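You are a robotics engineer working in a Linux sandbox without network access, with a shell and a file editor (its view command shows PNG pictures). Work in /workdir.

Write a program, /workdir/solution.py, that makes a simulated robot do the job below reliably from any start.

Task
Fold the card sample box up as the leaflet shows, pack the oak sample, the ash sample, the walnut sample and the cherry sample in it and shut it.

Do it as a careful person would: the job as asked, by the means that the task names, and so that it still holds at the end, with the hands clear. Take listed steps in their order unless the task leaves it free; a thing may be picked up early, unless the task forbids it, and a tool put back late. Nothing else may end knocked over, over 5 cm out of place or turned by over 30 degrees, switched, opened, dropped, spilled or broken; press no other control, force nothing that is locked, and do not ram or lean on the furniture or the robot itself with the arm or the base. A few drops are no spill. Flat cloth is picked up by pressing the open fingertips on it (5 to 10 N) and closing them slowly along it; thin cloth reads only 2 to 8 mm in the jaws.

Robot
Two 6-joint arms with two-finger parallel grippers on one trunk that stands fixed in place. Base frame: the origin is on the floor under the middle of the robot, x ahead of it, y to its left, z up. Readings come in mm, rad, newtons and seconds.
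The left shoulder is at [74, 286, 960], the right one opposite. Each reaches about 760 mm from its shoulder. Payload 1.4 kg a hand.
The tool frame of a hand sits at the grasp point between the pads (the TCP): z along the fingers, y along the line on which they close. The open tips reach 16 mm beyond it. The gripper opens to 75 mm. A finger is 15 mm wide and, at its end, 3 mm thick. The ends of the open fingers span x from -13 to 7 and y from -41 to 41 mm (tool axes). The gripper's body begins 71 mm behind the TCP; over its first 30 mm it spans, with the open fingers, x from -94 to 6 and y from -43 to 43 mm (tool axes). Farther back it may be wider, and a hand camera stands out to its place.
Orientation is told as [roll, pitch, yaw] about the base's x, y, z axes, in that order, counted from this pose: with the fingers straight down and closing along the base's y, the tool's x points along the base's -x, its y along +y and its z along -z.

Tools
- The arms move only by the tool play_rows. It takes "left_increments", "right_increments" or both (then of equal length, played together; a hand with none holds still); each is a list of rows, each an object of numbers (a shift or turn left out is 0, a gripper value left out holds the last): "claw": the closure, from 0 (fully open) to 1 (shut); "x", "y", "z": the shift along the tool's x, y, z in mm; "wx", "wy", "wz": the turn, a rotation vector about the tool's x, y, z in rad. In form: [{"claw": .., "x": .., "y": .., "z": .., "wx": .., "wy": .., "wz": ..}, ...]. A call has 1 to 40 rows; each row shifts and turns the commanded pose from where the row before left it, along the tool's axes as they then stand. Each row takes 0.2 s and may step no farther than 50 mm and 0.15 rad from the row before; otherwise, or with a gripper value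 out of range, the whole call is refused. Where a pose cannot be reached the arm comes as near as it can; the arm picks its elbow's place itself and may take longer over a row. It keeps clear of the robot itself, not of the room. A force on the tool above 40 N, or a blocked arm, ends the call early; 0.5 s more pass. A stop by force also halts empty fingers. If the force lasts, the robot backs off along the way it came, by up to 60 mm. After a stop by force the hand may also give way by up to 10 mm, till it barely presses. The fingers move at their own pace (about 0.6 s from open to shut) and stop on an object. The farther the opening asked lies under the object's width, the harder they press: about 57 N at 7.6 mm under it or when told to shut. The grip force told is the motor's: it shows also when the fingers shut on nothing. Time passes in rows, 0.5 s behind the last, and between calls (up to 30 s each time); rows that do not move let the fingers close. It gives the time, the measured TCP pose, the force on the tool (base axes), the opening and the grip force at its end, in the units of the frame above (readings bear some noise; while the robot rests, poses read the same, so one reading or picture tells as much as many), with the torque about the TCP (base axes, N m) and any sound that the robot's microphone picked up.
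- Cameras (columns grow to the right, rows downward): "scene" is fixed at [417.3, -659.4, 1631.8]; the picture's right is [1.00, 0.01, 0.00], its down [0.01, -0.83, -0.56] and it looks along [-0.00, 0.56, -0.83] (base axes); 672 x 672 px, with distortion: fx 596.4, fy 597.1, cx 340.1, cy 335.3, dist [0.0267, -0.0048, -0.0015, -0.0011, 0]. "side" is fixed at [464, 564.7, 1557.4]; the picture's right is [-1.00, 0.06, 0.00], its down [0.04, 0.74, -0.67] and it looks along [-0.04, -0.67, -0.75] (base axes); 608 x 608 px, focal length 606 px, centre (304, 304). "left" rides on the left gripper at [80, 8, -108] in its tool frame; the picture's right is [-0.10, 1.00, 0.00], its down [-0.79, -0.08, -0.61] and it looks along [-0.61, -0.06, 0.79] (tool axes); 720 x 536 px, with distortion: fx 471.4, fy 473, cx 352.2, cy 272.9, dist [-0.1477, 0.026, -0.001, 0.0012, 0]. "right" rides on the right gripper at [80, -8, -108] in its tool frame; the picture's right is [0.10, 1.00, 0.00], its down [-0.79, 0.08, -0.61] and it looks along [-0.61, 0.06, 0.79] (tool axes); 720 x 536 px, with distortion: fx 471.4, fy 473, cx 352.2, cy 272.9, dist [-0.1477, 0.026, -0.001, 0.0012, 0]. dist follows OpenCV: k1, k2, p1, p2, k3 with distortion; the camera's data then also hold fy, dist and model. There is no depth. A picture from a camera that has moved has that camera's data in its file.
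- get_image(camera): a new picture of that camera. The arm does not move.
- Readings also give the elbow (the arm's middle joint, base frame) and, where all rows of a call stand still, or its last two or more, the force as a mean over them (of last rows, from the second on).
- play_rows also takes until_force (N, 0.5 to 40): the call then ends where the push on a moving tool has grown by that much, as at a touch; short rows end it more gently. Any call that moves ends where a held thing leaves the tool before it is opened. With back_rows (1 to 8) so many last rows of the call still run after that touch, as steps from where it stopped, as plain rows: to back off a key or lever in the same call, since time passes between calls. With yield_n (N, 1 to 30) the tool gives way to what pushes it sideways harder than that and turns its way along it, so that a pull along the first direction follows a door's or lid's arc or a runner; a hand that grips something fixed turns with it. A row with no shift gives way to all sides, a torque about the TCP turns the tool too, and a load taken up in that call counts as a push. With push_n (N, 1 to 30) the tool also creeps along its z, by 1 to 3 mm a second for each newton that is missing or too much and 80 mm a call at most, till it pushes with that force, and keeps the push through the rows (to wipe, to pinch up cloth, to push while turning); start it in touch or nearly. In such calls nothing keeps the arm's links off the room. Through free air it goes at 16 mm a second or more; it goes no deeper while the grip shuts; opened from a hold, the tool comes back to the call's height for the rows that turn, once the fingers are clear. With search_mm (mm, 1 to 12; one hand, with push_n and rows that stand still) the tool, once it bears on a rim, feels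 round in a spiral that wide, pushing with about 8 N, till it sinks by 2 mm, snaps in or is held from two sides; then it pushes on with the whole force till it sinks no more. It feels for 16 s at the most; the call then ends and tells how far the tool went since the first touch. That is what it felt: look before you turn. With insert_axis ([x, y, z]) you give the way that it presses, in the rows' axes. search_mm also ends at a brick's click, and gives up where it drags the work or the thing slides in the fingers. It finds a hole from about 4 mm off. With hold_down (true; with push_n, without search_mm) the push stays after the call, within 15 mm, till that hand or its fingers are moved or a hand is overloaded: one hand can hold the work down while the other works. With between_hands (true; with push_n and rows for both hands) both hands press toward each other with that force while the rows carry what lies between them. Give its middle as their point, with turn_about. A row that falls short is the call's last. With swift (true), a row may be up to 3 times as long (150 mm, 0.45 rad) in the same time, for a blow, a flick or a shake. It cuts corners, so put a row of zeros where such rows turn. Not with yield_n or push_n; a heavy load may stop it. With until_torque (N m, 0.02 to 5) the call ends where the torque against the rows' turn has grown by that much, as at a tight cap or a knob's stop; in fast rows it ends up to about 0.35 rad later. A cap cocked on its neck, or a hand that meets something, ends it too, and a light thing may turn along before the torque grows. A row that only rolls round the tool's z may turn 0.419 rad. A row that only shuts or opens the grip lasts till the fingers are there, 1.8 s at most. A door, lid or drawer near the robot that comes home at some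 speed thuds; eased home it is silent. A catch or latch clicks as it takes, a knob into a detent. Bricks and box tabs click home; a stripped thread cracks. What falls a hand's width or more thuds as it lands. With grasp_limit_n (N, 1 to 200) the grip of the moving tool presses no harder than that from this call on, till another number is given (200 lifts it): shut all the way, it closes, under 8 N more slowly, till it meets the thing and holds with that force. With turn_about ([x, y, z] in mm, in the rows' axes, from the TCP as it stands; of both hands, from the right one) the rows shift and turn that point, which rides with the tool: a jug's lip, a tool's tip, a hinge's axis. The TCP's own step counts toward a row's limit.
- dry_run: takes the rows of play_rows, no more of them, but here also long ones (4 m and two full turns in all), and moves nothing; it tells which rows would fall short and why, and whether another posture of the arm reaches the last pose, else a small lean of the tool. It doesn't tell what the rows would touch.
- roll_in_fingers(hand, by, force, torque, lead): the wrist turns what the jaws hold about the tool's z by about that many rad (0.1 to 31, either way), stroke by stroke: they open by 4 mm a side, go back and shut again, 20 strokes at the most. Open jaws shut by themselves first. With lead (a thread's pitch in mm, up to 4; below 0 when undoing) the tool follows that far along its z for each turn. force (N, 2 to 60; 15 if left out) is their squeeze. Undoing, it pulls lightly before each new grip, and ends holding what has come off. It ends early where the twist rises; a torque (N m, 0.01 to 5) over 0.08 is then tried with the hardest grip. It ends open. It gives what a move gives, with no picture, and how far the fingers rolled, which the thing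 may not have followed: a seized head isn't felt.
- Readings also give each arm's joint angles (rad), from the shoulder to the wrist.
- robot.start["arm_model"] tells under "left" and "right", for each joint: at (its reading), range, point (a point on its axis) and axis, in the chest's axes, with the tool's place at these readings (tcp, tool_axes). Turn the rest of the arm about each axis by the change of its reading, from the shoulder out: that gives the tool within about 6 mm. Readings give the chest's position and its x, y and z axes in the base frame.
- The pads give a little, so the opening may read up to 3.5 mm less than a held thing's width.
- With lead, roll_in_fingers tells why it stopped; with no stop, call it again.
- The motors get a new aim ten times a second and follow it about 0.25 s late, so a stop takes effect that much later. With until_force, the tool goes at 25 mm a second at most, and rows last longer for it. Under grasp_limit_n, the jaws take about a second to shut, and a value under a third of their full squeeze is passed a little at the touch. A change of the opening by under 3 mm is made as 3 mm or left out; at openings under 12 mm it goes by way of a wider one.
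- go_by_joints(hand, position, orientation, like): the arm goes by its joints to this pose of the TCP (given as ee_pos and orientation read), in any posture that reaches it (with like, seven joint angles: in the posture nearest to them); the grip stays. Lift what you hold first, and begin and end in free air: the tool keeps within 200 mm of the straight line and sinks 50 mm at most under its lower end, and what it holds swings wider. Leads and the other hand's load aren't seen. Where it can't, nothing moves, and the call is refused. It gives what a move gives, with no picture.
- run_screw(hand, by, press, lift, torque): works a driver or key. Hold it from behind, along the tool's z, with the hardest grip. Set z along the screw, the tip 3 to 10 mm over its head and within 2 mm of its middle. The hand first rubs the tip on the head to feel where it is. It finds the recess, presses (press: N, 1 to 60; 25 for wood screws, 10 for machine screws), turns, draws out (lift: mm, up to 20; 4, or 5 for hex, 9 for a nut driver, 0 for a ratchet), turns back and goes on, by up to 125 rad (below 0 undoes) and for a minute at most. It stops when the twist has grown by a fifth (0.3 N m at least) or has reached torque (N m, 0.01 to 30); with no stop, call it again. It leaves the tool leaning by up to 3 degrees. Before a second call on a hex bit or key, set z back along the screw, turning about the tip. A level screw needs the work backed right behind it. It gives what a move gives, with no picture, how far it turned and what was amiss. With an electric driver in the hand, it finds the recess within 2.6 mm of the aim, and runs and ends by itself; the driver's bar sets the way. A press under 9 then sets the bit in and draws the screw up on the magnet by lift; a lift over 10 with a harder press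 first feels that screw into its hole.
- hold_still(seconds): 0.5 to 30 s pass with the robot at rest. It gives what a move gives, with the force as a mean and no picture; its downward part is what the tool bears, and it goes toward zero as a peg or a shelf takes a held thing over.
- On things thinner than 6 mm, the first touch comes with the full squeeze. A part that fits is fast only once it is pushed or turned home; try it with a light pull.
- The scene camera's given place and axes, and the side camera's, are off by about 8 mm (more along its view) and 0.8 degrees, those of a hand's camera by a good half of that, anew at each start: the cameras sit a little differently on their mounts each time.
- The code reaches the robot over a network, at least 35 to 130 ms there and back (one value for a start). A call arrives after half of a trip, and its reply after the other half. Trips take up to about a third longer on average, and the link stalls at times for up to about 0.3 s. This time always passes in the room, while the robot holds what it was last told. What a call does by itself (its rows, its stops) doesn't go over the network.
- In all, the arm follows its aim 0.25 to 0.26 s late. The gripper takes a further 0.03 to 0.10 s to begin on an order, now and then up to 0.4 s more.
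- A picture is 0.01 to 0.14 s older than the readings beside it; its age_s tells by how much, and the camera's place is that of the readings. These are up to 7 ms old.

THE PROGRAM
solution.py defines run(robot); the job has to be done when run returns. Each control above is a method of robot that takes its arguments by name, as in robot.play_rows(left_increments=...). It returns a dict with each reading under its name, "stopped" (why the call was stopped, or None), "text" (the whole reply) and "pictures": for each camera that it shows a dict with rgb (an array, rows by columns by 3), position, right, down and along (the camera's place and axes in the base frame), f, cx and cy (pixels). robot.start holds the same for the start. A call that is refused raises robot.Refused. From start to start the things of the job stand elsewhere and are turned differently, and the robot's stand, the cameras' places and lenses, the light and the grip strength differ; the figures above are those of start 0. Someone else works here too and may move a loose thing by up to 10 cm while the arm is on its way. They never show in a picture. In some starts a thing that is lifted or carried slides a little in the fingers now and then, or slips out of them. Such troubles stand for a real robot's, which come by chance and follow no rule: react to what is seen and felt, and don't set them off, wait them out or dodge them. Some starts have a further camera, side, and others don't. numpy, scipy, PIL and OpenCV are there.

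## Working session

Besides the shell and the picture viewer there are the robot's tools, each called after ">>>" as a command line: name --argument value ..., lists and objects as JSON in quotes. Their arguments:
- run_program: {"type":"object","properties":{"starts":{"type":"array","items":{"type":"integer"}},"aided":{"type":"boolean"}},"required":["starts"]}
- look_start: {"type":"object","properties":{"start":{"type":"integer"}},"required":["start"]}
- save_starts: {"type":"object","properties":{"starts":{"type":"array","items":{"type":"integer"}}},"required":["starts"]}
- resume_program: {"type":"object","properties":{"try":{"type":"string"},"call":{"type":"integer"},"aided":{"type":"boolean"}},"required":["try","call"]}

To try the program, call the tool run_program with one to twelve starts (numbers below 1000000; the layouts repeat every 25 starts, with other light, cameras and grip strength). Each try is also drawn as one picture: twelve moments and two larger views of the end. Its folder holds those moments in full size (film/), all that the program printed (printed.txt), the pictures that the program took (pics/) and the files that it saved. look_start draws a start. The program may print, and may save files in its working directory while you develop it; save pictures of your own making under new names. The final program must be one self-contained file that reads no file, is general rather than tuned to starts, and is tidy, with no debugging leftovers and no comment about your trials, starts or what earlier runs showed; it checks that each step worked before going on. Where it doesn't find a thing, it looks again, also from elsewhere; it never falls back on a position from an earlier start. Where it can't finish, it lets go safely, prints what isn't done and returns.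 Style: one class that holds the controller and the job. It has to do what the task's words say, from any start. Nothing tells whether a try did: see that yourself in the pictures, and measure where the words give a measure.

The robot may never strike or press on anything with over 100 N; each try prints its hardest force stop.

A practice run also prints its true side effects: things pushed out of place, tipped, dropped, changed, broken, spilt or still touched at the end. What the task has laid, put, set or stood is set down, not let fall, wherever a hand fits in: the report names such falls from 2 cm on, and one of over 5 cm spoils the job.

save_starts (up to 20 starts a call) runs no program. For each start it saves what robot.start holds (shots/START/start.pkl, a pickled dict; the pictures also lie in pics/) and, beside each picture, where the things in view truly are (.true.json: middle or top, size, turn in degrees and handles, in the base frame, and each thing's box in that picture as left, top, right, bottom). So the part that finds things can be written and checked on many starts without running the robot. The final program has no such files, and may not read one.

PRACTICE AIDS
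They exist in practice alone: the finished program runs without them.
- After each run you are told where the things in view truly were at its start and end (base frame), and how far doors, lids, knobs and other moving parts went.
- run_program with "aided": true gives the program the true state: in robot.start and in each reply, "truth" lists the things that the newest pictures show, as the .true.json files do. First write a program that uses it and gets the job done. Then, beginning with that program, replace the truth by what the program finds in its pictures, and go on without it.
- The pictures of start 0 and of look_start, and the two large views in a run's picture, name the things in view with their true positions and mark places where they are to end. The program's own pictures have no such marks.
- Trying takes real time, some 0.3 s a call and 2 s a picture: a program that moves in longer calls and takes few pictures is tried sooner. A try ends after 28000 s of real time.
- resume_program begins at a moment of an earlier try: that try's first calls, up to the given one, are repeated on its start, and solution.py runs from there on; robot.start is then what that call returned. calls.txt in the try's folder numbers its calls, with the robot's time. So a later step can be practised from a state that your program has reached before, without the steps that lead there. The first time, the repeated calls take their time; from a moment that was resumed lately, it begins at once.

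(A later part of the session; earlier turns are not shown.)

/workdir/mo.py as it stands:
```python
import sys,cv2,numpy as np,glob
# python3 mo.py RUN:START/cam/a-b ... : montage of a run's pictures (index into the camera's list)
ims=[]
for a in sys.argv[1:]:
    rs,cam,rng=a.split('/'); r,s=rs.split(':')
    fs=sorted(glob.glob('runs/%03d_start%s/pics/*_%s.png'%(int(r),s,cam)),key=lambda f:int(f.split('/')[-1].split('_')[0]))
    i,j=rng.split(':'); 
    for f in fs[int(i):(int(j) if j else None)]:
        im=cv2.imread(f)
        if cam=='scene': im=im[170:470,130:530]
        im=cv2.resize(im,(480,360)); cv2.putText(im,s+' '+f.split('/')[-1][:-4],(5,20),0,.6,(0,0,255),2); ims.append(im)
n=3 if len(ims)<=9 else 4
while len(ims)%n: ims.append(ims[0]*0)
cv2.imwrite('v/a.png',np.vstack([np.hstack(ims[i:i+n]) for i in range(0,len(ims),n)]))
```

>>> run_program --starts '[18,20,21,22,24,28,33,41]' --aided true

```text
start 18: the program ran to its end; ended at 1916 s after 1155 calls; force stops 0; side effects: none; picture: runs/068_start18/film.png
truly, at the start (base frame, mm): card sample box middle [508.0, 30.0, 741.0], turned 168.0 degrees; oak sample middle [356.0, -604.0, 748.0], turned -120.0 degrees; card sample box inside top [508.0, 28.0, 743.0], turned 168.0 degrees; ash sample middle [402.0, -481.0, 748.0], turned 2.0 degrees; walnut sample middle [313.0, -42.0, 748.0], turned -169.0 degrees; cherry sample middle [676.0, 231.0, 748.0], turned 70.0 degrees; card sample box right lid wing middle [364.0, -143.0, 741.0], turned to 0.0 degrees (shut 90.0, open 0.0); card sample box lid flap middle [448.0, -251.0, 741.0], turned to 0.0 degrees (shut 90.0, open 0.0); card sample box lid middle [467.0, -162.0, 741.0], turned to 0.0 degrees (shut 90.0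, open 0.0); card sample box right back ear middle [374.0, -44.0, 741.0], turned to 0.0 degrees (shut 90.0, open 0.0); card sample box back wall middle [487.0, -69.0, 741.0], turned to -0.0 degrees (shut 90.0, open 0.0); card sample box left lid wing middle [570.0, -187.0, 741.0], turned to 0.0 degrees (shut 90.0, open 0.0); card sample box right side middle [395.0, 54.0, 741.0], turned to 0.0 degrees (shut 90.0, open 0.0); card sample box right front ear middle [416.0, 154.0, 741.0], turned to -0.0 degrees (shut 90.0, open 0.0); card sample box left back ear middle [600.0, -92.0, 741.0], turned to 0.0 degrees (shut 90.0, open 0.0); card sample box inner wall middle [540.0, 182.0, 741.0], turned to 0.0 degrees (shut 90.0, open 0.0)
truly, at the end (base frame, mm): card sample box middle [397.0, 110.0, 741.0], turned 173.0 degrees; oak sample middle [428.0, 75.0, 751.0], turned -96.0 degrees; card sample box inside top [396.0, 109.0, 743.0], turned 173.0 degrees; ash sample middle [352.0, 82.0, 751.0], turned 85.0 degrees; walnut sample middle [362.0, 140.0, 751.0], turned -97.0 degrees; cherry sample middle [438.0, 134.0, 751.0], turned 83.0 degrees; card sample box wall top middle [405.0, 183.0, 790.0], turned to 88.2 degrees (shut 90.0, open 0.0); card sample box front wall middle [405.0, 187.0, 766.0], turned to 89.4 degrees (shut 90.0, open 0.0); card sample box inner wall middle [405.0, 180.0, 766.0], turned to 91.0 degrees (shut 90.0, open 0.0); card sample box lid flap middle [404.0, 175.0, 763.0], turned to 84.6 degrees (shut 90.0, open 0.0); card sample box lid middle [396.0, 103.0, 786.0], turned to 95.1 degrees (shut 90.0, open 0.0); card sample box right side middle [306.0, 121.0, 766.0], turned to 89.7 degrees (shut 90.0, open 0.0); card sample box right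 lid wing middle [311.0, 115.0, 768.0], turned to 94.6 degrees (shut 90.0, open 0.0); card sample box back wall middle [388.0, 33.0, 766.0], turned to 87.6 degrees (shut 90.0, open 0.0); card sample box left lid wing middle [481.0, 96.0, 768.0], turned to 95.3 degrees (shut 90.0, open 0.0); card sample box left side middle [488.0, 100.0, 766.0], turned to 89.7 degrees (shut 90.0, open 0.0)
truly, parts that move: card sample box right lid wing turns from 90 (shut) to 0 (open) degrees: 0 at the start, 0 to 170 on the way, 94.6 at the end; card sample box lid flap turns from 90 (shut) to 0 (open) degrees: 0 at the start, 0 to 111.1 on the way, 84.6 at the end; card sample box lid turns from 90 (shut) to 0 (open) degrees: 0 at the start, -0.1 to 95.1 on the way, 95.1 at the end; card sample box right back ear turns from 90 (shut) to 0 (open) degrees: 0 at the start, -31 to 155.4 on the way, 89.5 at the end; card sample box back wall turns from 90 (shut) to 0 (open) degrees: -0 at the start, -0.1 to 90.5 on the way, 87.6 at the end; card sample box left lid wing turns from 90 (shut) to 0 (open) degrees: 0 at the start, 0 to 172 on the way, 95.3 at the end; card sample box right side turns from 90 (shut) to 0 (open) degrees: 0 at the start, 0 to 147.9 on the way, 89.7 at the end; card sample box right front ear turns from 90 (shut) to 0 (open) degrees: -0 at the start, -31 to 161.1 on the way, 89.6 at the end
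shutting the box

start 20: the program ran to its end; ended at 1861 s after 1112 calls; force stops 0; side effects: none; picture: runs/068_start20/film.png
truly, at the start (base frame, mm): card sample box middle [453.0, -221.0, 741.0], turned 0.0 degrees; oak sample middle [454.0, -592.0, 748.0], turned 21.0 degrees; card sample box inside top [453.0, -220.0, 743.0], turned 0.0 degrees; ash sample middle [677.0, -409.0, 748.0], turned 165.0 degrees; walnut sample middle [429.0, 338.0, 748.0], turned -95.0 degrees; cherry sample middle [535.0, 317.0, 748.0], turned -140.0 degrees; card sample box left front ear middle [338.0, -324.0, 741.0], turned to -0.0 degrees (shut 90.0, open 0.0); card sample box front wall middle [453.0, -322.0, 741.0], turned to -0.0 degrees (shut 90.0, open 0.0); card sample box wall top middle [453.0, -349.0, 741.0], turned to -0.0 degrees (shut 90.0, open 0.0); card sample box inner wall middle [453.0, -376.0, 741.0], turned to 0.0 degrees (shut 90.0, open 0.0); card sample box left side middle [337.0, -222.0, 741.0], turned to 0.0 degrees (shut 90.0, open 0.0); card sample box right front ear middle [569.0, -323.0, 741.0], turned to -0.0 degrees (shut 90.0, open 0.0); card sample box left back ear middle [337.0, -121.0, 741.0], turned to 0.0 degrees (shut 90.0, open 0.0); card sample box back wall middle [453.0, -120.0, 741.0], turned to -0.0 degrees (shut 90.0, open 0.0); card sample box right side middle [569.0, -221.0, 741.0], turned to 0.0 degrees (shut 90.0, open 0.0); card sample box right back ear middle [568.0, -121.0, 741.0], turned to 0.0 degrees (shut 90.0, open 0.0)
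truly, at the end (base frame, mm): card sample box middle [388.0, -106.0, 741.0], turned 9.0 degrees; oak sample middle [432.0, -128.0, 751.0], turned 100.0 degrees; card sample box inside top [388.0, -104.0, 743.0], turned 9.0 degrees; ash sample middle [356.0, -139.0, 751.0], turned -80.0 degrees; cherry sample middle [420.0, -71.0, 751.0], turned -82.0 degrees; card sample box wall top middle [399.0, -178.0, 790.0], turned to 89.0 degrees (shut 90.0, open 0.0); card sample box front wall middle [400.0, -182.0, 766.0], turned to 89.4 degrees (shut 90.0, open 0.0); card sample box inner wall middle [399.0, -175.0, 766.0], turned to 90.2 degrees (shut 90.0, open 0.0); card sample box lid flap middle [398.0, -170.0, 763.0], turned to 84.6 degrees (shut 90.0, open 0.0); card sample box lid middle [387.0, -99.0, 786.0], turned to 95.1 degrees (shut 90.0, open 0.0); card sample box left side middle [298.0, -119.0, 766.0], turned to 89.7 degrees (shut 90.0, open 0.0); card sample box left lid wing middle [303.0, -114.0, 768.0], turned to 93.8 degrees (shut 90.0, open 0.0); card sample box back wall middle [377.0, -29.0, 766.0], turned to 87.5 degrees (shut 90.0, open 0.0); card sample box right back ear middle [441.0, -23.0, 766.0], turned to 89.5 degrees (shut 90.0, open 0.0); card sample box left back ear middle [313.0, -43.0, 766.0], turned to 89.5 degrees (shut 90.0, open 0.0); card sample box right lid wing middle [473.0, -88.0, 768.0], turned to 92.6 degrees (shut 90.0, open 0.0)
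truly, parts that move: card sample box left front ear turns from 90 (shut) to 0 (open) degrees: -0 at the start, -20.3 to 161.6 on the way, 89.6 at the end; card sample box front wall turns from 90 (shut) to 0 (open) degrees: -0 at the start, -0.1 to 90.7 on the way, 89.4 at the end; card sample box wall top turns from 90 (shut) to 0 (open) degrees: -0 at the start, -0.5 to 89.7 on the way, 89 at the end; card sample box inner wall turns from 90 (shut) to 0 (open) degrees: 0 at the start, 0 to 131.7 on the way, 90.2 at the end; card sample box left side turns from 90 (shut) to 0 (open) degrees: 0 at the start, 0 to 143.8 on the way, 89.7 at the end; card sample box right front ear turns from 90 (shut) to 0 (open) degrees: -0 at the start, -17 to 166 on the way, 89.6 at the end; card sample box left back ear turns from 90 (shut) to 0 (open) degrees: 0 at the start, -20.2 to 156.5 on the way, 89.5 at the end; card sample box back wall turns from 90 (shut) to 0 (open) degrees: -0 at the start, -0.1 to 90.5 on the way, 87.5 at the end
shutting the box

start 21: the program ran to its end; ended at 1993 s after 1182 calls; force stops 0; side effects: none; picture: runs/068_start21/film.png
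truly, at the start (base frame, mm): card sample box middle [503.0, -29.0, 741.0], turned -24.0 degrees; oak sample middle [608.0, -420.0, 748.0], turned 26.0 degrees; card sample box inside top [504.0, -28.0, 743.0], turned -24.0 degrees; ash sample middle [369.0, -435.0, 748.0], turned -142.0 degrees; walnut sample middle [322.0, 283.0, 748.0], turned 95.0 degrees; cherry sample middle [390.0, 383.0, 748.0], turned -57.0 degrees; card sample box left side middle [397.0, 18.0, 741.0], turned to 0.0 degrees (shut 90.0, open 0.0); card sample box left back ear middle [439.0, 110.0, 741.0], turned to 0.0 degrees (shut 90.0, open 0.0); card sample box left front ear middle [356.0, -75.0, 741.0], turned to -0.0 degrees (shut 90.0, open 0.0); card sample box left lid wing middle [488.0, 196.0, 741.0], turned to 0.0 degrees (shut 90.0, open 0.0); card sample box back wall middle [544.0, 63.0, 741.0], turned to -0.0 degrees (shut 90.0, open 0.0); card sample box front wall middle [462.0, -121.0, 741.0], turned to -0.0 degrees (shut 90.0, open 0.0); card sample box wall top middle [451.0, -146.0, 741.0], turned to -0.0 degrees (shut 90.0, open 0.0); card sample box inner wall middle [440.0, -171.0, 741.0], turned to 0.0 degrees (shut 90.0, open 0.0); card sample box lid middle [583.0, 150.0, 741.0], turned to 0.0 degrees (shut 90.0, open 0.0)
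truly, at the end (base frame, mm): card sample box middle [394.0, -113.0, 741.0], turned 4.0 degrees; oak sample middle [432.0, -137.0, 751.0], turned -85.0 degrees; card sample box inside top [394.0, -111.0, 743.0], turned 4.0 degrees; ash sample middle [358.0, -144.0, 751.0], turned -83.0 degrees; walnut sample middle [353.0, -82.0, 751.0], turned 93.0 degrees; cherry sample middle [429.0, -77.0, 751.0], turned -88.0 degrees; card sample box wall top middle [400.0, -186.0, 790.0], turned to 88.7 degrees (shut 90.0, open 0.0); card sample box front wall middle [400.0, -190.0, 766.0], turned to 89.4 degrees (shut 90.0, open 0.0); card sample box inner wall middle [399.0, -183.0, 766.0], turned to 90.5 degrees (shut 90.0, open 0.0); card sample box lid flap middle [399.0, -178.0, 763.0], turned to 84.6 degrees (shut 90.0, open 0.0); card sample box lid middle [394.0, -106.0, 786.0], turned to 95.1 degrees (shut 90.0, open 0.0); card sample box left side middle [303.0, -120.0, 766.0], turned to 89.7 degrees (shut 90.0, open 0.0); card sample box left lid wing middle [308.0, -115.0, 768.0], turned to 94.5 degrees (shut 90.0, open 0.0); card sample box right lid wing middle [479.0, -102.0, 768.0], turned to 94.6 degrees (shut 90.0, open 0.0); card sample box right side middle [486.0, -106.0, 766.0], turned to 89.7 degrees (shut 90.0, open 0.0); card sample box back wall middle [388.0, -36.0, 766.0], turned to 87.6 degrees (shut 90.0, open 0.0)
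truly, parts that move: card sample box left side turns from 90 (shut) to 0 (open) degrees: 0 at the start, 0 to 150.7 on the way, 89.7 at the end; card sample box left back ear turns from 90 (shut) to 0 (open) degrees: 0 at the start, -41.8 to 160.3 on the way, 89.5 at the end; card sample box left front ear turns from 90 (shut) to 0 (open) degrees: -0 at the start, -41.8 to 160.8 on the way, 89.6 at the end; card sample box left lid wing turns from 90 (shut) to 0 (open) degrees: 0 at the start, 0 to 168 on the way, 94.5 at the end; card sample box back wall turns from 90 (shut) to 0 (open) degrees: -0 at the start, -0.1 to 90.5 on the way, 87.6 at the end; card sample box front wall turns from 90 (shut) to 0 (open) degrees: -0 at the start, -0.1 to 90.6 on the way, 89.4 at the end; card sample box wall top turns from 90 (shut) to 0 (open) degrees: -0 at the start, -0.5 to 89 on the way, 88.7 at the end; card sample box inner wall turns from 90 (shut) to 0 (open) degrees: 0 at the start, 0 to 128.9 on the way, 90.5 at the end
shutting the box

start 22: the program ran to its end; ended at 1294 s after 774 calls; force stops 0; side effects: none; picture: runs/068_start22/film.png
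truly, at the start (base frame, mm): card sample box middle [378.0, 69.0, 741.0], turned 11.0 degrees; oak sample middle [288.0, -363.0, 748.0], turned -58.0 degrees; card sample box inside top [377.0, 71.0, 743.0], turned 11.0 degrees; ash sample middle [508.0, -248.0, 748.0], turned -108.0 degrees; walnut sample middle [304.0, 492.0, 748.0], turned -126.0 degrees; cherry sample middle [536.0, 406.0, 748.0], turned -101.0 degrees; card sample box left front ear middle [285.0, -54.0, 741.0], turned to -0.0 degrees (shut 90.0, open 0.0); card sample box wall top middle [403.0, -57.0, 741.0], turned to -0.0 degrees (shut 90.0, open 0.0); card sample box inner wall middle [409.0, -83.0, 741.0], turned to 0.0 degrees (shut 90.0, open 0.0); card sample box front wall middle [398.0, -30.0, 741.0], turned to -0.0 degrees (shut 90.0, open 0.0); card sample box left side middle [264.0, 46.0, 741.0], turned to 0.0 degrees (shut 90.0, open 0.0); card sample box lid middle [339.0, 261.0, 741.0], turned to 0.0 degrees (shut 90.0, open 0.0); card sample box right front ear middle [511.0, -9.0, 741.0], turned to -0.0 degrees (shut 90.0, open 0.0); card sample box back wall middle [358.0, 168.0, 741.0], turned to -0.0 degrees (shut 90.0, open 0.0); card sample box left lid wing middle [235.0, 243.0, 741.0], turned to 0.0 degrees (shut 90.0, open 0.0); card sample box lid flap middle [321.0, 351.0, 741.0], turned to 0.0 degrees (shut 90.0, open 0.0)
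truly, at the end (base frame, mm): card sample box middle [396.0, -113.0, 742.0], turned 6.0 degrees; oak sample middle [288.0, -363.0, 748.0], turned -58.0 degrees; card sample box inside top [395.0, -111.0, 743.0], turned 6.0 degrees; ash sample middle [419.0, -388.0, 748.0], turned -103.0 degrees; walnut sample middle [304.0, 492.0, 748.0], turned -126.0 degrees; cherry sample middle [536.0, 406.0, 748.0], turned -101.0 degrees; card sample box inner wall middle [410.0, -243.0, 787.0], turned to 55.8 degrees (shut 90.0, open 0.0); card sample box wall top middle [410.0, -236.0, 762.0], turned to 0.2 degrees (shut 90.0, open 0.0); card sample box lid flap middle [364.0, 172.0, 742.0], turned to 0.1 degrees (shut 90.0, open 0.0); card sample box left front ear middle [338.0, -194.0, 770.0], turned to 88.1 degrees (shut 90.0, open 0.0); card sample box front wall middle [407.0, -211.0, 751.0], turned to 23.8 degrees (shut 90.0, open 0.0); card sample box lid middle [374.0, 82.0, 742.0], turned to -0.0 degrees (shut 90.0, open 0.0); card sample box right front ear middle [469.0, -179.0, 769.0], turned to 88.5 degrees (shut 90.0, open 0.0); card sample box left lid wing middle [270.0, 73.0, 747.0], turned to 15.9 degrees (shut 90.0, open 0.0); card sample box right lid wing middle [478.0, 97.0, 742.0], turned to 0.0 degrees (shut 90.0, open 0.0); card sample box left side middle [301.0, -124.0, 765.0], turned to 81.3 degrees (shut 90.0, open 0.0)
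truly, parts that move: card sample box left front ear turns from 90 (shut) to 0 (open) degrees: -0 at the start, -22.4 to 162.9 on the way, 88.1 at the end; card sample box wall top turns from 90 (shut) to 0 (open) degrees: -0 at the start, -0.5 to 12.4 on the way, 0.2 at the end; card sample box inner wall turns from 90 (shut) to 0 (open) degrees: 0 at the start, 0 to 103.9 on the way, 55.8 at the end; card sample box front wall turns from 90 (shut) to 0 (open) degrees: -0 at the start, -0.1 to 61.5 on the way, 23.8 at the end; card sample box left side turns from 90 (shut) to 0 (open) degrees: 0 at the start, 0 to 144.6 on the way, 81.3 at the end; card sample box lid turns from 90 (shut) to 0 (open) degrees: 0 at the start, 0 to 0 on the way, -0 at the end; card sample box right front ear turns from 90 (shut) to 0 (open) degrees: -0 at the start, -16.5 to 162.9 on the way, 88.5 at the end; card sample box back wall turns from 90 (shut) to 0 (open) degrees: -0 at the start, -0 to 0.6 on the way, 0 at the end
raising the front wall

start 24: the program ran to its end; ended at 1987 s after 1183 calls; force stops 0; side effects: none; picture: runs/068_start24/film.png
truly, at the start (base frame, mm): card sample box middle [420.0, -10.0, 741.0], turned 9.0 degrees; oak sample middle [431.0, -473.0, 748.0], turned -111.0 degrees; card sample box inside top [420.0, -8.0, 743.0], turned 9.0 degrees; ash sample middle [632.0, -460.0, 748.0], turned -154.0 degrees; walnut sample middle [376.0, 373.0, 748.0], turned -165.0 degrees; cherry sample middle [461.0, 467.0, 748.0], turned 67.0 degrees; card sample box left lid wing middle [284.0, 170.0, 741.0], turned to 0.0 degrees (shut 90.0, open 0.0); card sample box left back ear middle [290.0, 70.0, 741.0], turned to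 0.0 degrees (shut 90.0, open 0.0); card sample box lid middle [388.0, 184.0, 741.0], turned to 0.0 degrees (shut 90.0, open 0.0); card sample box back wall middle [404.0, 90.0, 741.0], turned to -0.0 degrees (shut 90.0, open 0.0); card sample box left side middle [306.0, -29.0, 741.0], turned to 0.0 degrees (shut 90.0, open 0.0); card sample box lid flap middle [374.0, 274.0, 741.0], turned to 0.0 degrees (shut 90.0, open 0.0); card sample box right lid wing middle [492.0, 204.0, 741.0], turned to 0.0 degrees (shut 90.0, open 0.0); card sample box right back ear middle [518.0, 108.0, 741.0], turned to 0.0 degrees (shut 90.0, open 0.0); card sample box right side middle [535.0, 9.0, 741.0], turned to 0.0 degrees (shut 90.0, open 0.0); card sample box left front ear middle [323.0, -130.0, 741.0], turned to -0.0 degrees (shut 90.0, open 0.0)
truly, at the end (base frame, mm): card sample box middle [391.0, -105.0, 741.0], turned 2.0 degrees; oak sample middle [432.0, -138.0, 751.0], turned -87.0 degrees; card sample box inside top [391.0, -103.0, 743.0], turned 2.0 degrees; ash sample middle [354.0, -133.0, 751.0], turned 92.0 degrees; walnut sample middle [351.0, -75.0, 751.0], turned -89.0 degrees; cherry sample middle [426.0, -74.0, 751.0], turned 91.0 degrees; card sample box wall top middle [393.0, -178.0, 790.0], turned to 87.5 degrees (shut 90.0, open 0.0); card sample box front wall middle [393.0, -181.0, 766.0], turned to 89.4 degrees (shut 90.0, open 0.0); card sample box inner wall middle [393.0, -174.0, 766.0], turned to 91.6 degrees (shut 90.0, open 0.0); card sample box lid flap middle [393.0, -170.0, 763.0], turned to 84.6 degrees (shut 90.0, open 0.0); card sample box lid middle [391.0, -98.0, 786.0], turned to 95.0 degrees (shut 90.0, open 0.0); card sample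 box left side middle [299.0, -107.0, 766.0], turned to 89.7 degrees (shut 90.0, open 0.0); card sample box left lid wing middle [305.0, -102.0, 768.0], turned to 94.2 degrees (shut 90.0, open 0.0); card sample box back wall middle [389.0, -27.0, 766.0], turned to 87.6 degrees (shut 90.0, open 0.0); card sample box left back ear middle [324.0, -33.0, 766.0], turned to 89.5 degrees (shut 90.0, open 0.0); card sample box right lid wing middle [476.0, -97.0, 768.0], turned to 96.3 degrees (shut 90.0, open 0.0)
truly, parts that move: card sample box left lid wing turns from 90 (shut) to 0 (open) degrees: 0 at the start, 0 to 168.5 on the way, 94.2 at the end; card sample box left back ear turns from 90 (shut) to 0 (open) degrees: 0 at the start, -28.2 to 158.1 on the way, 89.5 at the end; card sample box lid turns from 90 (shut) to 0 (open) degrees: 0 at the start, -0.2 to 95.1 on the way, 95 at the end; card sample box back wall turns from 90 (shut) to 0 (open) degrees: -0 at the start, -0.1 to 90.6 on the way, 87.6 at the end; card sample box left side turns from 90 (shut) to 0 (open) degrees: 0 at the start, 0 to 147.2 on the way, 89.7 at the end; card sample box lid flap turns from 90 (shut) to 0 (open) degrees: 0 at the start, 0 to 112 on the way, 84.6 at the end; card sample box right lid wing turns from 90 (shut) to 0 (open) degrees: 0 at the start, 0 to 172 on the way, 96.3 at the end; card sample box right back ear turns from 90 (shut) to 0 (open) degrees: 0 at the start, -16.7 to 165.8 on the way, 89.6 at the end
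shutting the box

start 28: the program ran to its end; ended at 1845 s after 1123 calls; force stops 0; side effects: none; picture: runs/068_start28/film.png
truly, at the start (base frame, mm): card sample box middle [392.0, -55.0, 741.0], turned 15.0 degrees; oak sample middle [589.0, -384.0, 748.0], turned 150.0 degrees; card sample box inside top [392.0, -53.0, 743.0], turned 15.0 degrees; ash sample middle [473.0, -299.0, 748.0], turned 1.0 degrees; walnut sample middle [297.0, 332.0, 748.0], turned -18.0 degrees; cherry sample middle [521.0, 434.0, 748.0], turned 94.0 degrees; card sample box lid middle [343.0, 135.0, 741.0], turned to -0.0 degrees (shut 90.0, open 0.0); card sample box left lid wing middle [240.0, 111.0, 741.0], turned to 0.0 degrees (shut 90.0, open 0.0); card sample box back wall middle [367.0, 43.0, 741.0], turned to -0.0 degrees (shut 90.0, open 0.0); card sample box left back ear middle [255.0, 13.0, 741.0], turned to 0.0 degrees (shut 90.0, open 0.0); card sample box lid flap middle [320.0, 223.0, 741.0], turned to 0.0 degrees (shut 90.0, open 0.0); card sample box right lid wing middle [444.0, 165.0, 741.0], turned to 0.0 degrees (shut 90.0, open 0.0); card sample box right back ear middle [479.0, 72.0, 741.0], turned to 0.0 degrees (shut 90.0, open 0.0); card sample box left side middle [281.0, -84.0, 741.0], turned to 0.0 degrees (shut 90.0, open 0.0); card sample box right side middle [504.0, -25.0, 741.0], turned to 0.0 degrees (shut 90.0, open 0.0); card sample box left front ear middle [307.0, -183.0, 741.0], turned to -0.0 degrees (shut 90.0, open 0.0)
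truly, at the end (base frame, mm): card sample box middle [378.0, -106.0, 741.0], turned 3.0 degrees; oak sample middle [416.0, -132.0, 751.0], turned -88.0 degrees; card sample box inside top [378.0, -104.0, 743.0], turned 3.0 degrees; ash sample middle [338.0, -134.0, 751.0], turned 93.0 degrees; walnut sample middle [335.0, -76.0, 751.0], turned -88.0 degrees; cherry sample middle [414.0, -75.0, 751.0], turned 91.0 degrees; card sample box wall top middle [381.0, -180.0, 790.0], turned to 88.1 degrees (shut 90.0, open 0.0); card sample box front wall middle [381.0, -183.0, 766.0], turned to 89.4 degrees (shut 90.0, open 0.0); card sample box inner wall middle [381.0, -176.0, 766.0], turned to 91.1 degrees (shut 90.0, open 0.0); card sample box lid flap middle [381.0, -171.0, 763.0], turned to 84.6 degrees (shut 90.0, open 0.0); card sample box left front ear middle [319.0, -182.0, 766.0], turned to 89.6 degrees (shut 90.0, open 0.0); card sample box lid middle [378.0, -99.0, 786.0], turned to 95.1 degrees (shut 90.0, open 0.0); card sample box back wall middle [374.0, -28.0, 766.0], turned to 87.6 degrees (shut 90.0, open 0.0); card sample box left side middle [286.0, -110.0, 766.0], turned to 89.7 degrees (shut 90.0, open 0.0); card sample box left lid wing middle [292.0, -105.0, 768.0], turned to 93.8 degrees (shut 90.0, open 0.0); card sample box right side middle [469.0, -102.0, 766.0], turned to 89.7 degrees (shut 90.0, open 0.0)
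truly, parts that move: card sample box lid turns from 90 (shut) to 0 (open) degrees: -0 at the start, -0.2 to 95.1 on the way, 95.1 at the end; card sample box left lid wing turns from 90 (shut) to 0 (open) degrees: 0 at the start, 0 to 168.5 on the way, 93.8 at the end; card sample box back wall turns from 90 (shut) to 0 (open) degrees: -0 at the start, -0.1 to 90.5 on the way, 87.6 at the end; card sample box left back ear turns from 90 (shut) to 0 (open) degrees: 0 at the start, -42.5 to 161.6 on the way, 89.5 at the end; card sample box lid flap turns from 90 (shut) to 0 (open) degrees: 0 at the start, 0 to 107.6 on the way, 84.6 at the end; card sample box right lid wing turns from 90 (shut) to 0 (open) degrees: 0 at the start, 0 to 172 on the way, 94.4 at the end; card sample box right back ear turns from 90 (shut) to 0 (open) degrees: 0 at the start, -18.5 to 156.7 on the way, 89.5 at the end; card sample box left side turns from 90 (shut) to 0 (open) degrees: 0 at the start, 0 to 150.8 on the way, 89.7 at the end
shutting the box

start 33: the program ran to its end; ended at 1993 s after 1243 calls; force stops 0; side effects: none; picture: runs/068_start33/film.png
truly, at the start (base frame, mm): card sample box middle [514.0, 74.0, 741.0], turned 151.0 degrees; oak sample middle [516.0, -287.0, 748.0], turned -34.0 degrees; card sample box inside top [513.0, 72.0, 743.0], turned 151.0 degrees; ash sample middle [433.0, -335.0, 748.0], turned -87.0 degrees; walnut sample middle [417.0, 335.0, 748.0], turned -153.0 degrees; cherry sample middle [633.0, 371.0, 748.0], turned 82.0 degrees; card sample box right lid wing middle [326.0, -51.0, 741.0], turned to 0.0 degrees (shut 90.0, open 0.0); card sample box right side middle [413.0, 129.0, 741.0], turned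 to 0.0 degrees (shut 90.0, open 0.0); card sample box lid middle [420.0, -98.0, 741.0], turned to 0.0 degrees (shut 90.0, open 0.0); card sample box right front ear middle [462.0, 219.0, 741.0], turned to -0.0 degrees (shut 90.0, open 0.0); card sample box lid flap middle [376.0, -178.0, 741.0], turned to 0.0 degrees (shut 90.0, open 0.0); card sample box right back ear middle [365.0, 41.0, 741.0], turned to 0.0 degrees (shut 90.0, open 0.0); card sample box back wall middle [466.0, -15.0, 741.0], turned to -0.0 degrees (shut 90.0, open 0.0); card sample box left lid wing middle [511.0, -152.0, 741.0], turned to 0.0 degrees (shut 90.0, open 0.0); card sample box front wall middle [562.0, 162.0, 741.0], turned to -0.0 degrees (shut 90.0, open 0.0); card sample box wall top middle [576.0, 186.0, 741.0], turned to -0.0 degrees (shut 90.0, open 0.0)
truly, at the end (base frame, mm): card sample box middle [389.0, 109.0, 741.0], turned 179.0 degrees; oak sample middle [428.0, 79.0, 751.0], turned -91.0 degrees; card sample box inside top [389.0, 107.0, 743.0], turned 179.0 degrees; ash sample middle [352.0, 78.0, 751.0], turned -91.0 degrees; walnut sample middle [351.0, 136.0, 751.0], turned 89.0 degrees; cherry sample middle [430.0, 139.0, 751.0], turned 87.0 degrees; card sample box wall top middle [391.0, 182.0, 790.0], turned to 87.6 degrees (shut 90.0, open 0.0); card sample box front wall middle [391.0, 185.0, 766.0], turned to 89.4 degrees (shut 90.0, open 0.0); card sample box inner wall middle [391.0, 178.0, 766.0], turned to 91.5 degrees (shut 90.0, open 0.0); card sample box right front ear middle [329.0, 184.0, 766.0], turned to 89.6 degrees (shut 90.0, open 0.0); card sample box lid flap middle [391.0, 174.0, 763.0], turned to 84.6 degrees (shut 90.0, open 0.0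); card sample box lid middle [389.0, 102.0, 786.0], turned to 95.1 degrees (shut 90.0, open 0.0); card sample box right side middle [298.0, 111.0, 766.0], turned to 89.7 degrees (shut 90.0, open 0.0); card sample box right lid wing middle [303.0, 106.0, 768.0], turned to 92.4 degrees (shut 90.0, open 0.0); card sample box left lid wing middle [474.0, 102.0, 768.0], turned to 97.1 degrees (shut 90.0, open 0.0); card sample box left side middle [481.0, 106.0, 766.0], turned to 89.7 degrees (shut 90.0, open 0.0)
truly, parts that move: card sample box right lid wing turns from 90 (shut) to 0 (open) degrees: 0 at the start, 0 to 169 on the way, 92.4 at the end; card sample box right side turns from 90 (shut) to 0 (open) degrees: 0 at the start, 0 to 147.1 on the way, 89.7 at the end; card sample box lid turns from 90 (shut) to 0 (open) degrees: 0 at the start, -0.2 to 95.1 on the way, 95.1 at the end; card sample box right front ear turns from 90 (shut) to 0 (open) degrees: -0 at the start, -28.3 to 162.5 on the way, 89.6 at the end; card sample box lid flap turns from 90 (shut) to 0 (open) degrees: 0 at the start, 0 to 112 on the way, 84.6 at the end; card sample box right back ear turns from 90 (shut) to 0 (open) degrees: 0 at the start, -28.2 to 156.2 on the way, 89.5 at the end; card sample box back wall turns from 90 (shut) to 0 (open) degrees: -0 at the start, -0.7 to 90.5 on the way, 87.6 at the end; card sample box left lid wing turns from 90 (shut) to 0 (open) degrees: 0 at the start, 0 to 172 on the way, 97.1 at the end
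shutting the box

start 41: the program ran to its end; ended at 1937 s after 1163 calls; force stops 0; side effects: none; picture: runs/068_start41/film.png
truly, at the start (base frame, mm): card sample box middle [461.0, -120.0, 741.0], turned 138.0 degrees; oak sample middle [391.0, -466.0, 748.0], turned 53.0 degrees; card sample box inside top [460.0, -121.0, 743.0], turned 138.0 degrees; ash sample middle [557.0, -433.0, 748.0], turned -152.0 degrees; walnut sample middle [355.0, 116.0, 748.0], turned 178.0 degrees; cherry sample middle [472.0, 186.0, 748.0], turned -127.0 degrees; card sample box lid middle [329.0, -265.0, 741.0], turned to -0.0 degrees (shut 90.0, open 0.0); card sample box right lid wing middle [249.0, -196.0, 741.0], turned to 0.0 degrees (shut 90.0, open 0.0); card sample box back wall middle [393.0, -194.0, 741.0], turned to -0.0 degrees (shut 90.0, open 0.0); card sample box lid flap middle [267.0, -332.0, 741.0], turned to 0.0 degrees (shut 90.0, open 0.0); card sample box right side middle [375.0, -42.0, 741.0], turned to 0.0 degrees (shut 90.0, open 0.0); card sample box right back ear middle [308.0, -116.0, 741.0], turned to 0.0 degrees (shut 90.0, open 0.0); card sample box left lid wing middle [405.0, -338.0, 741.0], turned to 0.0 degrees (shut 90.0, open 0.0); card sample box left back ear middle [479.0, -272.0, 741.0], turned to 0.0 degrees (shut 90.0, open 0.0); card sample box right front ear middle [444.0, 34.0, 741.0], turned to -0.0 degrees (shut 90.0, open 0.0); card sample box left side middle [546.0, -198.0, 741.0], turned to 0.0 degrees (shut 90.0, open 0.0)
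truly, at the end (base frame, mm): card sample box middle [392.0, 106.0, 741.0], turned 176.0 degrees; oak sample middle [426.0, 73.0, 751.0], turned 87.0 degrees; card sample box inside top [392.0, 104.0, 743.0], turned 176.0 degrees; ash sample middle [353.0, 76.0, 751.0], turned -92.0 degrees; walnut sample middle [356.0, 138.0, 751.0], turned 82.0 degrees; card sample box wall top middle [397.0, 179.0, 790.0], turned to 88.5 degrees (shut 90.0, open 0.0); card sample box front wall middle [397.0, 183.0, 766.0], turned to 89.4 degrees (shut 90.0, open 0.0); card sample box inner wall middle [397.0, 176.0, 766.0], turned to 90.6 degrees (shut 90.0, open 0.0); card sample box right front ear middle [335.0, 184.0, 766.0], turned to 89.6 degrees (shut 90.0, open 0.0); card sample box lid flap middle [396.0, 171.0, 763.0], turned to 84.6 degrees (shut 90.0, open 0.0); card sample box lid middle [391.0, 99.0, 786.0], turned to 95.1 degrees (shut 90.0, open 0.0); card sample box right side middle [300.0, 112.0, 766.0], turned to 89.7 degrees (shut 90.0, open 0.0); card sample box right lid wing middle [306.0, 107.0, 768.0], turned to 93.6 degrees (shut 90.0, open 0.0); card sample box back wall middle [386.0, 29.0, 766.0], turned to 87.6 degrees (shut 90.0, open 0.0); card sample box left lid wing middle [476.0, 95.0, 768.0], turned to 96.0 degrees (shut 90.0, open 0.0); card sample box left side middle [483.0, 100.0, 766.0], turned to 89.7 degrees (shut 90.0, open 0.0)
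truly, parts that move: card sample box lid turns from 90 (shut) to 0 (open) degrees: -0 at the start, -0.1 to 95.1 on the way, 95.1 at the end; card sample box right lid wing turns from 90 (shut) to 0 (open) degrees: 0 at the start, 0 to 167.7 on the way, 93.6 at the end; card sample box back wall turns from 90 (shut) to 0 (open) degrees: -0 at the start, -0.1 to 90.5 on the way, 87.6 at the end; card sample box lid flap turns from 90 (shut) to 0 (open) degrees: 0 at the start, 0 to 111.4 on the way, 84.6 at the end; card sample box right side turns from 90 (shut) to 0 (open) degrees: 0 at the start, 0 to 145.8 on the way, 89.7 at the end; card sample box right back ear turns from 90 (shut) to 0 (open) degrees: 0 at the start, -25.9 to 156.2 on the way, 89.5 at the end; card sample box left lid wing turns from 90 (shut) to 0 (open) degrees: 0 at the start, 0 to 172 on the way, 96 at the end; card sample box left back ear turns from 90 (shut) to 0 (open) degrees: 0 at the start, -18.6 to 153.9 on the way, 89.5 at the end
shutting the box
```

```bash
cd /workdir && cut -c1-200 runs/068_start22/log.txt | tail -32; cat runs/068_start22/printed.txt; for d in runs/068_start*; do echo "== ${d#runs/} $(grep -oE '^[0-9]+ [a-z_]+>' $d/log.txt | cut -d' ' -f2 | sort | uniq -c | awk '{printf "%s%s ",$2,$1}')"; grep -E "Stopped|Not fin|JUMP|ERR|False|thud|Trace|Error" $d/log.txt | cut -c1-170; done; python3 mo.py 68:20/right/-2: 68:41/left/-2: 68:22/right/-5:
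```

```text
calib place err [ 0.  -0.3  0. ] | l n6 res [1.1 1.4 0.4] cam [ 1.1  1.4 -0.6] | r n5 res [0.2 0.3 1.1] cam [-0.7 -3.4 -2.9]
edge 211 home [390,-115,93] samples err ['[0,-1,0]', '[1,2,0]', '[1,-1,0]', '[0,-1,0]']
  S 52 ash 0.94 err [1,0,0] moved [0,1] True
  S 54 ash 0.90 err [1,-1,0] moved [0,-1] True
113 slide> [-4,32,0]  | 
138 slide> [0,6,0]  | 
calib place err [-0.2  0.  -0.1] | l n15 res [0.9 0.7 0.7] cam [1.2 1.2 0.2] | r n14 res [0.3 0.4 0.6] cam [-0.9 -3.4 -3.3]
211 pinch> [-1,7,0] ns=16 | 
232 pinch> [-1,7,0] Nw=16 | 
247 pinch> [-1,7,0]  | 
266 pinch> [0,6,0] fs=17 | 
306 fold_side> [0,6,0] fs=82 ffe=-4 fbe=-5 | 
346 fold_side> [4,5,3] ns=81 nfe=-7 nbe=-7 | 
379 fold_ear> [4,5,3] fs=72 fbe=82 | 
414 fold_ear> [4,5,3] ns=71 nbe=78 | 
441 fold_ear> [4,5,3] nbe=92 | 
478 fold_ear> [4,5,3] ffe=88 | 
514 fold_ear> [4,5,3] nfe=88 | 
535 pinch> [5,5,3] iw=15 | 
556 pinch> [5,5,4] iw=27 | 
582 right_side> [5,4,3] fs=82 | 
611 right_side> [5,4,3] ns=81 | 
657 raise_front> [5,4,3] fw=32 iw=60 | wt+19 iw-17
694 raise_front> [5,4,3] fw=24 iw=56 | wt+18 iw-16
733 raise_front> [5,3,3]  | wt+20 iw-18
772 raise_front> [6,2,3]  | wt+21 iw-19
Not finished: gave up while raising the front wall (4 tries did not do it); this and the later steps are not done.
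   back_off at call 772 raise_front
calls 774 real 1718 s cpu 118 s
raising the front wall
== 068_start18 break_back>1 fold_ear>5 fold_flap>1 fold_side>2 fold_wing>2 lock_front>1 pinch>7 raise_back>1 raise_front>1 right_side>2 shut>1 slide>3 transfer>5 
735 pinch> [7,1,-3] Fw=16 | ERR [ 2.4 -1.   0.4] 
== 068_start20 break_back>1 fold_ear>4 fold_flap>1 fold_side>2 fold_wing>2 lock_front>1 pinch>7 raise_back>1 raise_front>1 right_side>2 shut>1 slide>2 transfer>5 
667 lock_front> [-2,0,4] fw=89 wt=89 iw=90 fs=89 ns=89 | ERR [2.4 1.7 0.6] fw-12 wt-17 nfe-7
1018 transfer> [-1,6,5]  | ERR [1.  2.4 0. ] fbe-8
1046 transfer> [-2,7,5]  | ERR [1.4 2.6 0. ] fbe-8
1112 shut> [-1,8,5] bw=88 lid=95 flap=85 fbe=90 nbe=90 | ERR [1.7 2.1 0.2] flap-17 fbe-13 Nw-11
== 068_start21 break_back>1 fold_ear>4 fold_flap>1 fold_side>2 fold_wing>2 lock_front>1 pinch>8 raise_back>1 raise_front>1 right_side>2 shut>1 slide>3 transfer>6 
== 068_start22 fold_ear>5 fold_side>2 pinch>6 raise_front>4 right_side>2 slide>2 
Not finished: gave up while raising the front wall (4 tries did not do it); this and the later steps are not done.
== 068_start24 break_back>1 fold_ear>5 fold_flap>1 fold_side>2 fold_wing>2 lock_front>1 pinch>8 raise_back>1 raise_front>1 right_side>2 shut>1 slide>4 transfer>5 
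894 fold_flap> [1,7,-2] flap=61 | ERR [ 0.6 -2.8  0.1] fbe-5 nbe-7
967 raise_back> [0,8,-2] bw=39 | ERR [ 1.3 -2.3  0.1] fbe-6 nbe-7
== 068_start28 break_back>1 fold_ear>4 fold_flap>1 fold_side>2 fold_wing>2 lock_front>1 pinch>7 raise_back>1 raise_front>1 right_side>2 shut>1 slide>1 transfer>6 
803 fold_flap> [-11,6,0] flap=53 | ERR [ 0.5 -2.7 -0.4] nbe-6
Stopped while packing the cherry sample: the cherry sample is not in the jaws
== 068_start33 break_back>1 fold_ear>4 fold_flap>1 fold_side>2 fold_wing>3 lock_front>1 pinch>7 raise_back>2 raise_front>1 right_side>2 shut>1 slide>4 transfer>7 
   JUMP walnut sample [421,388,748] [451,435,748] call 1085 hover
  S 1086 walnut 0.84 err [2,-1,1] moved [31,46] False
== 068_start41 break_back>1 fold_ear>4 fold_flap>1 fold_side>2 fold_wing>2 lock_front>1 pinch>7 raise_back>1 raise_front>1 right_side>2 shut>1 slide>3 transfer>7 
```

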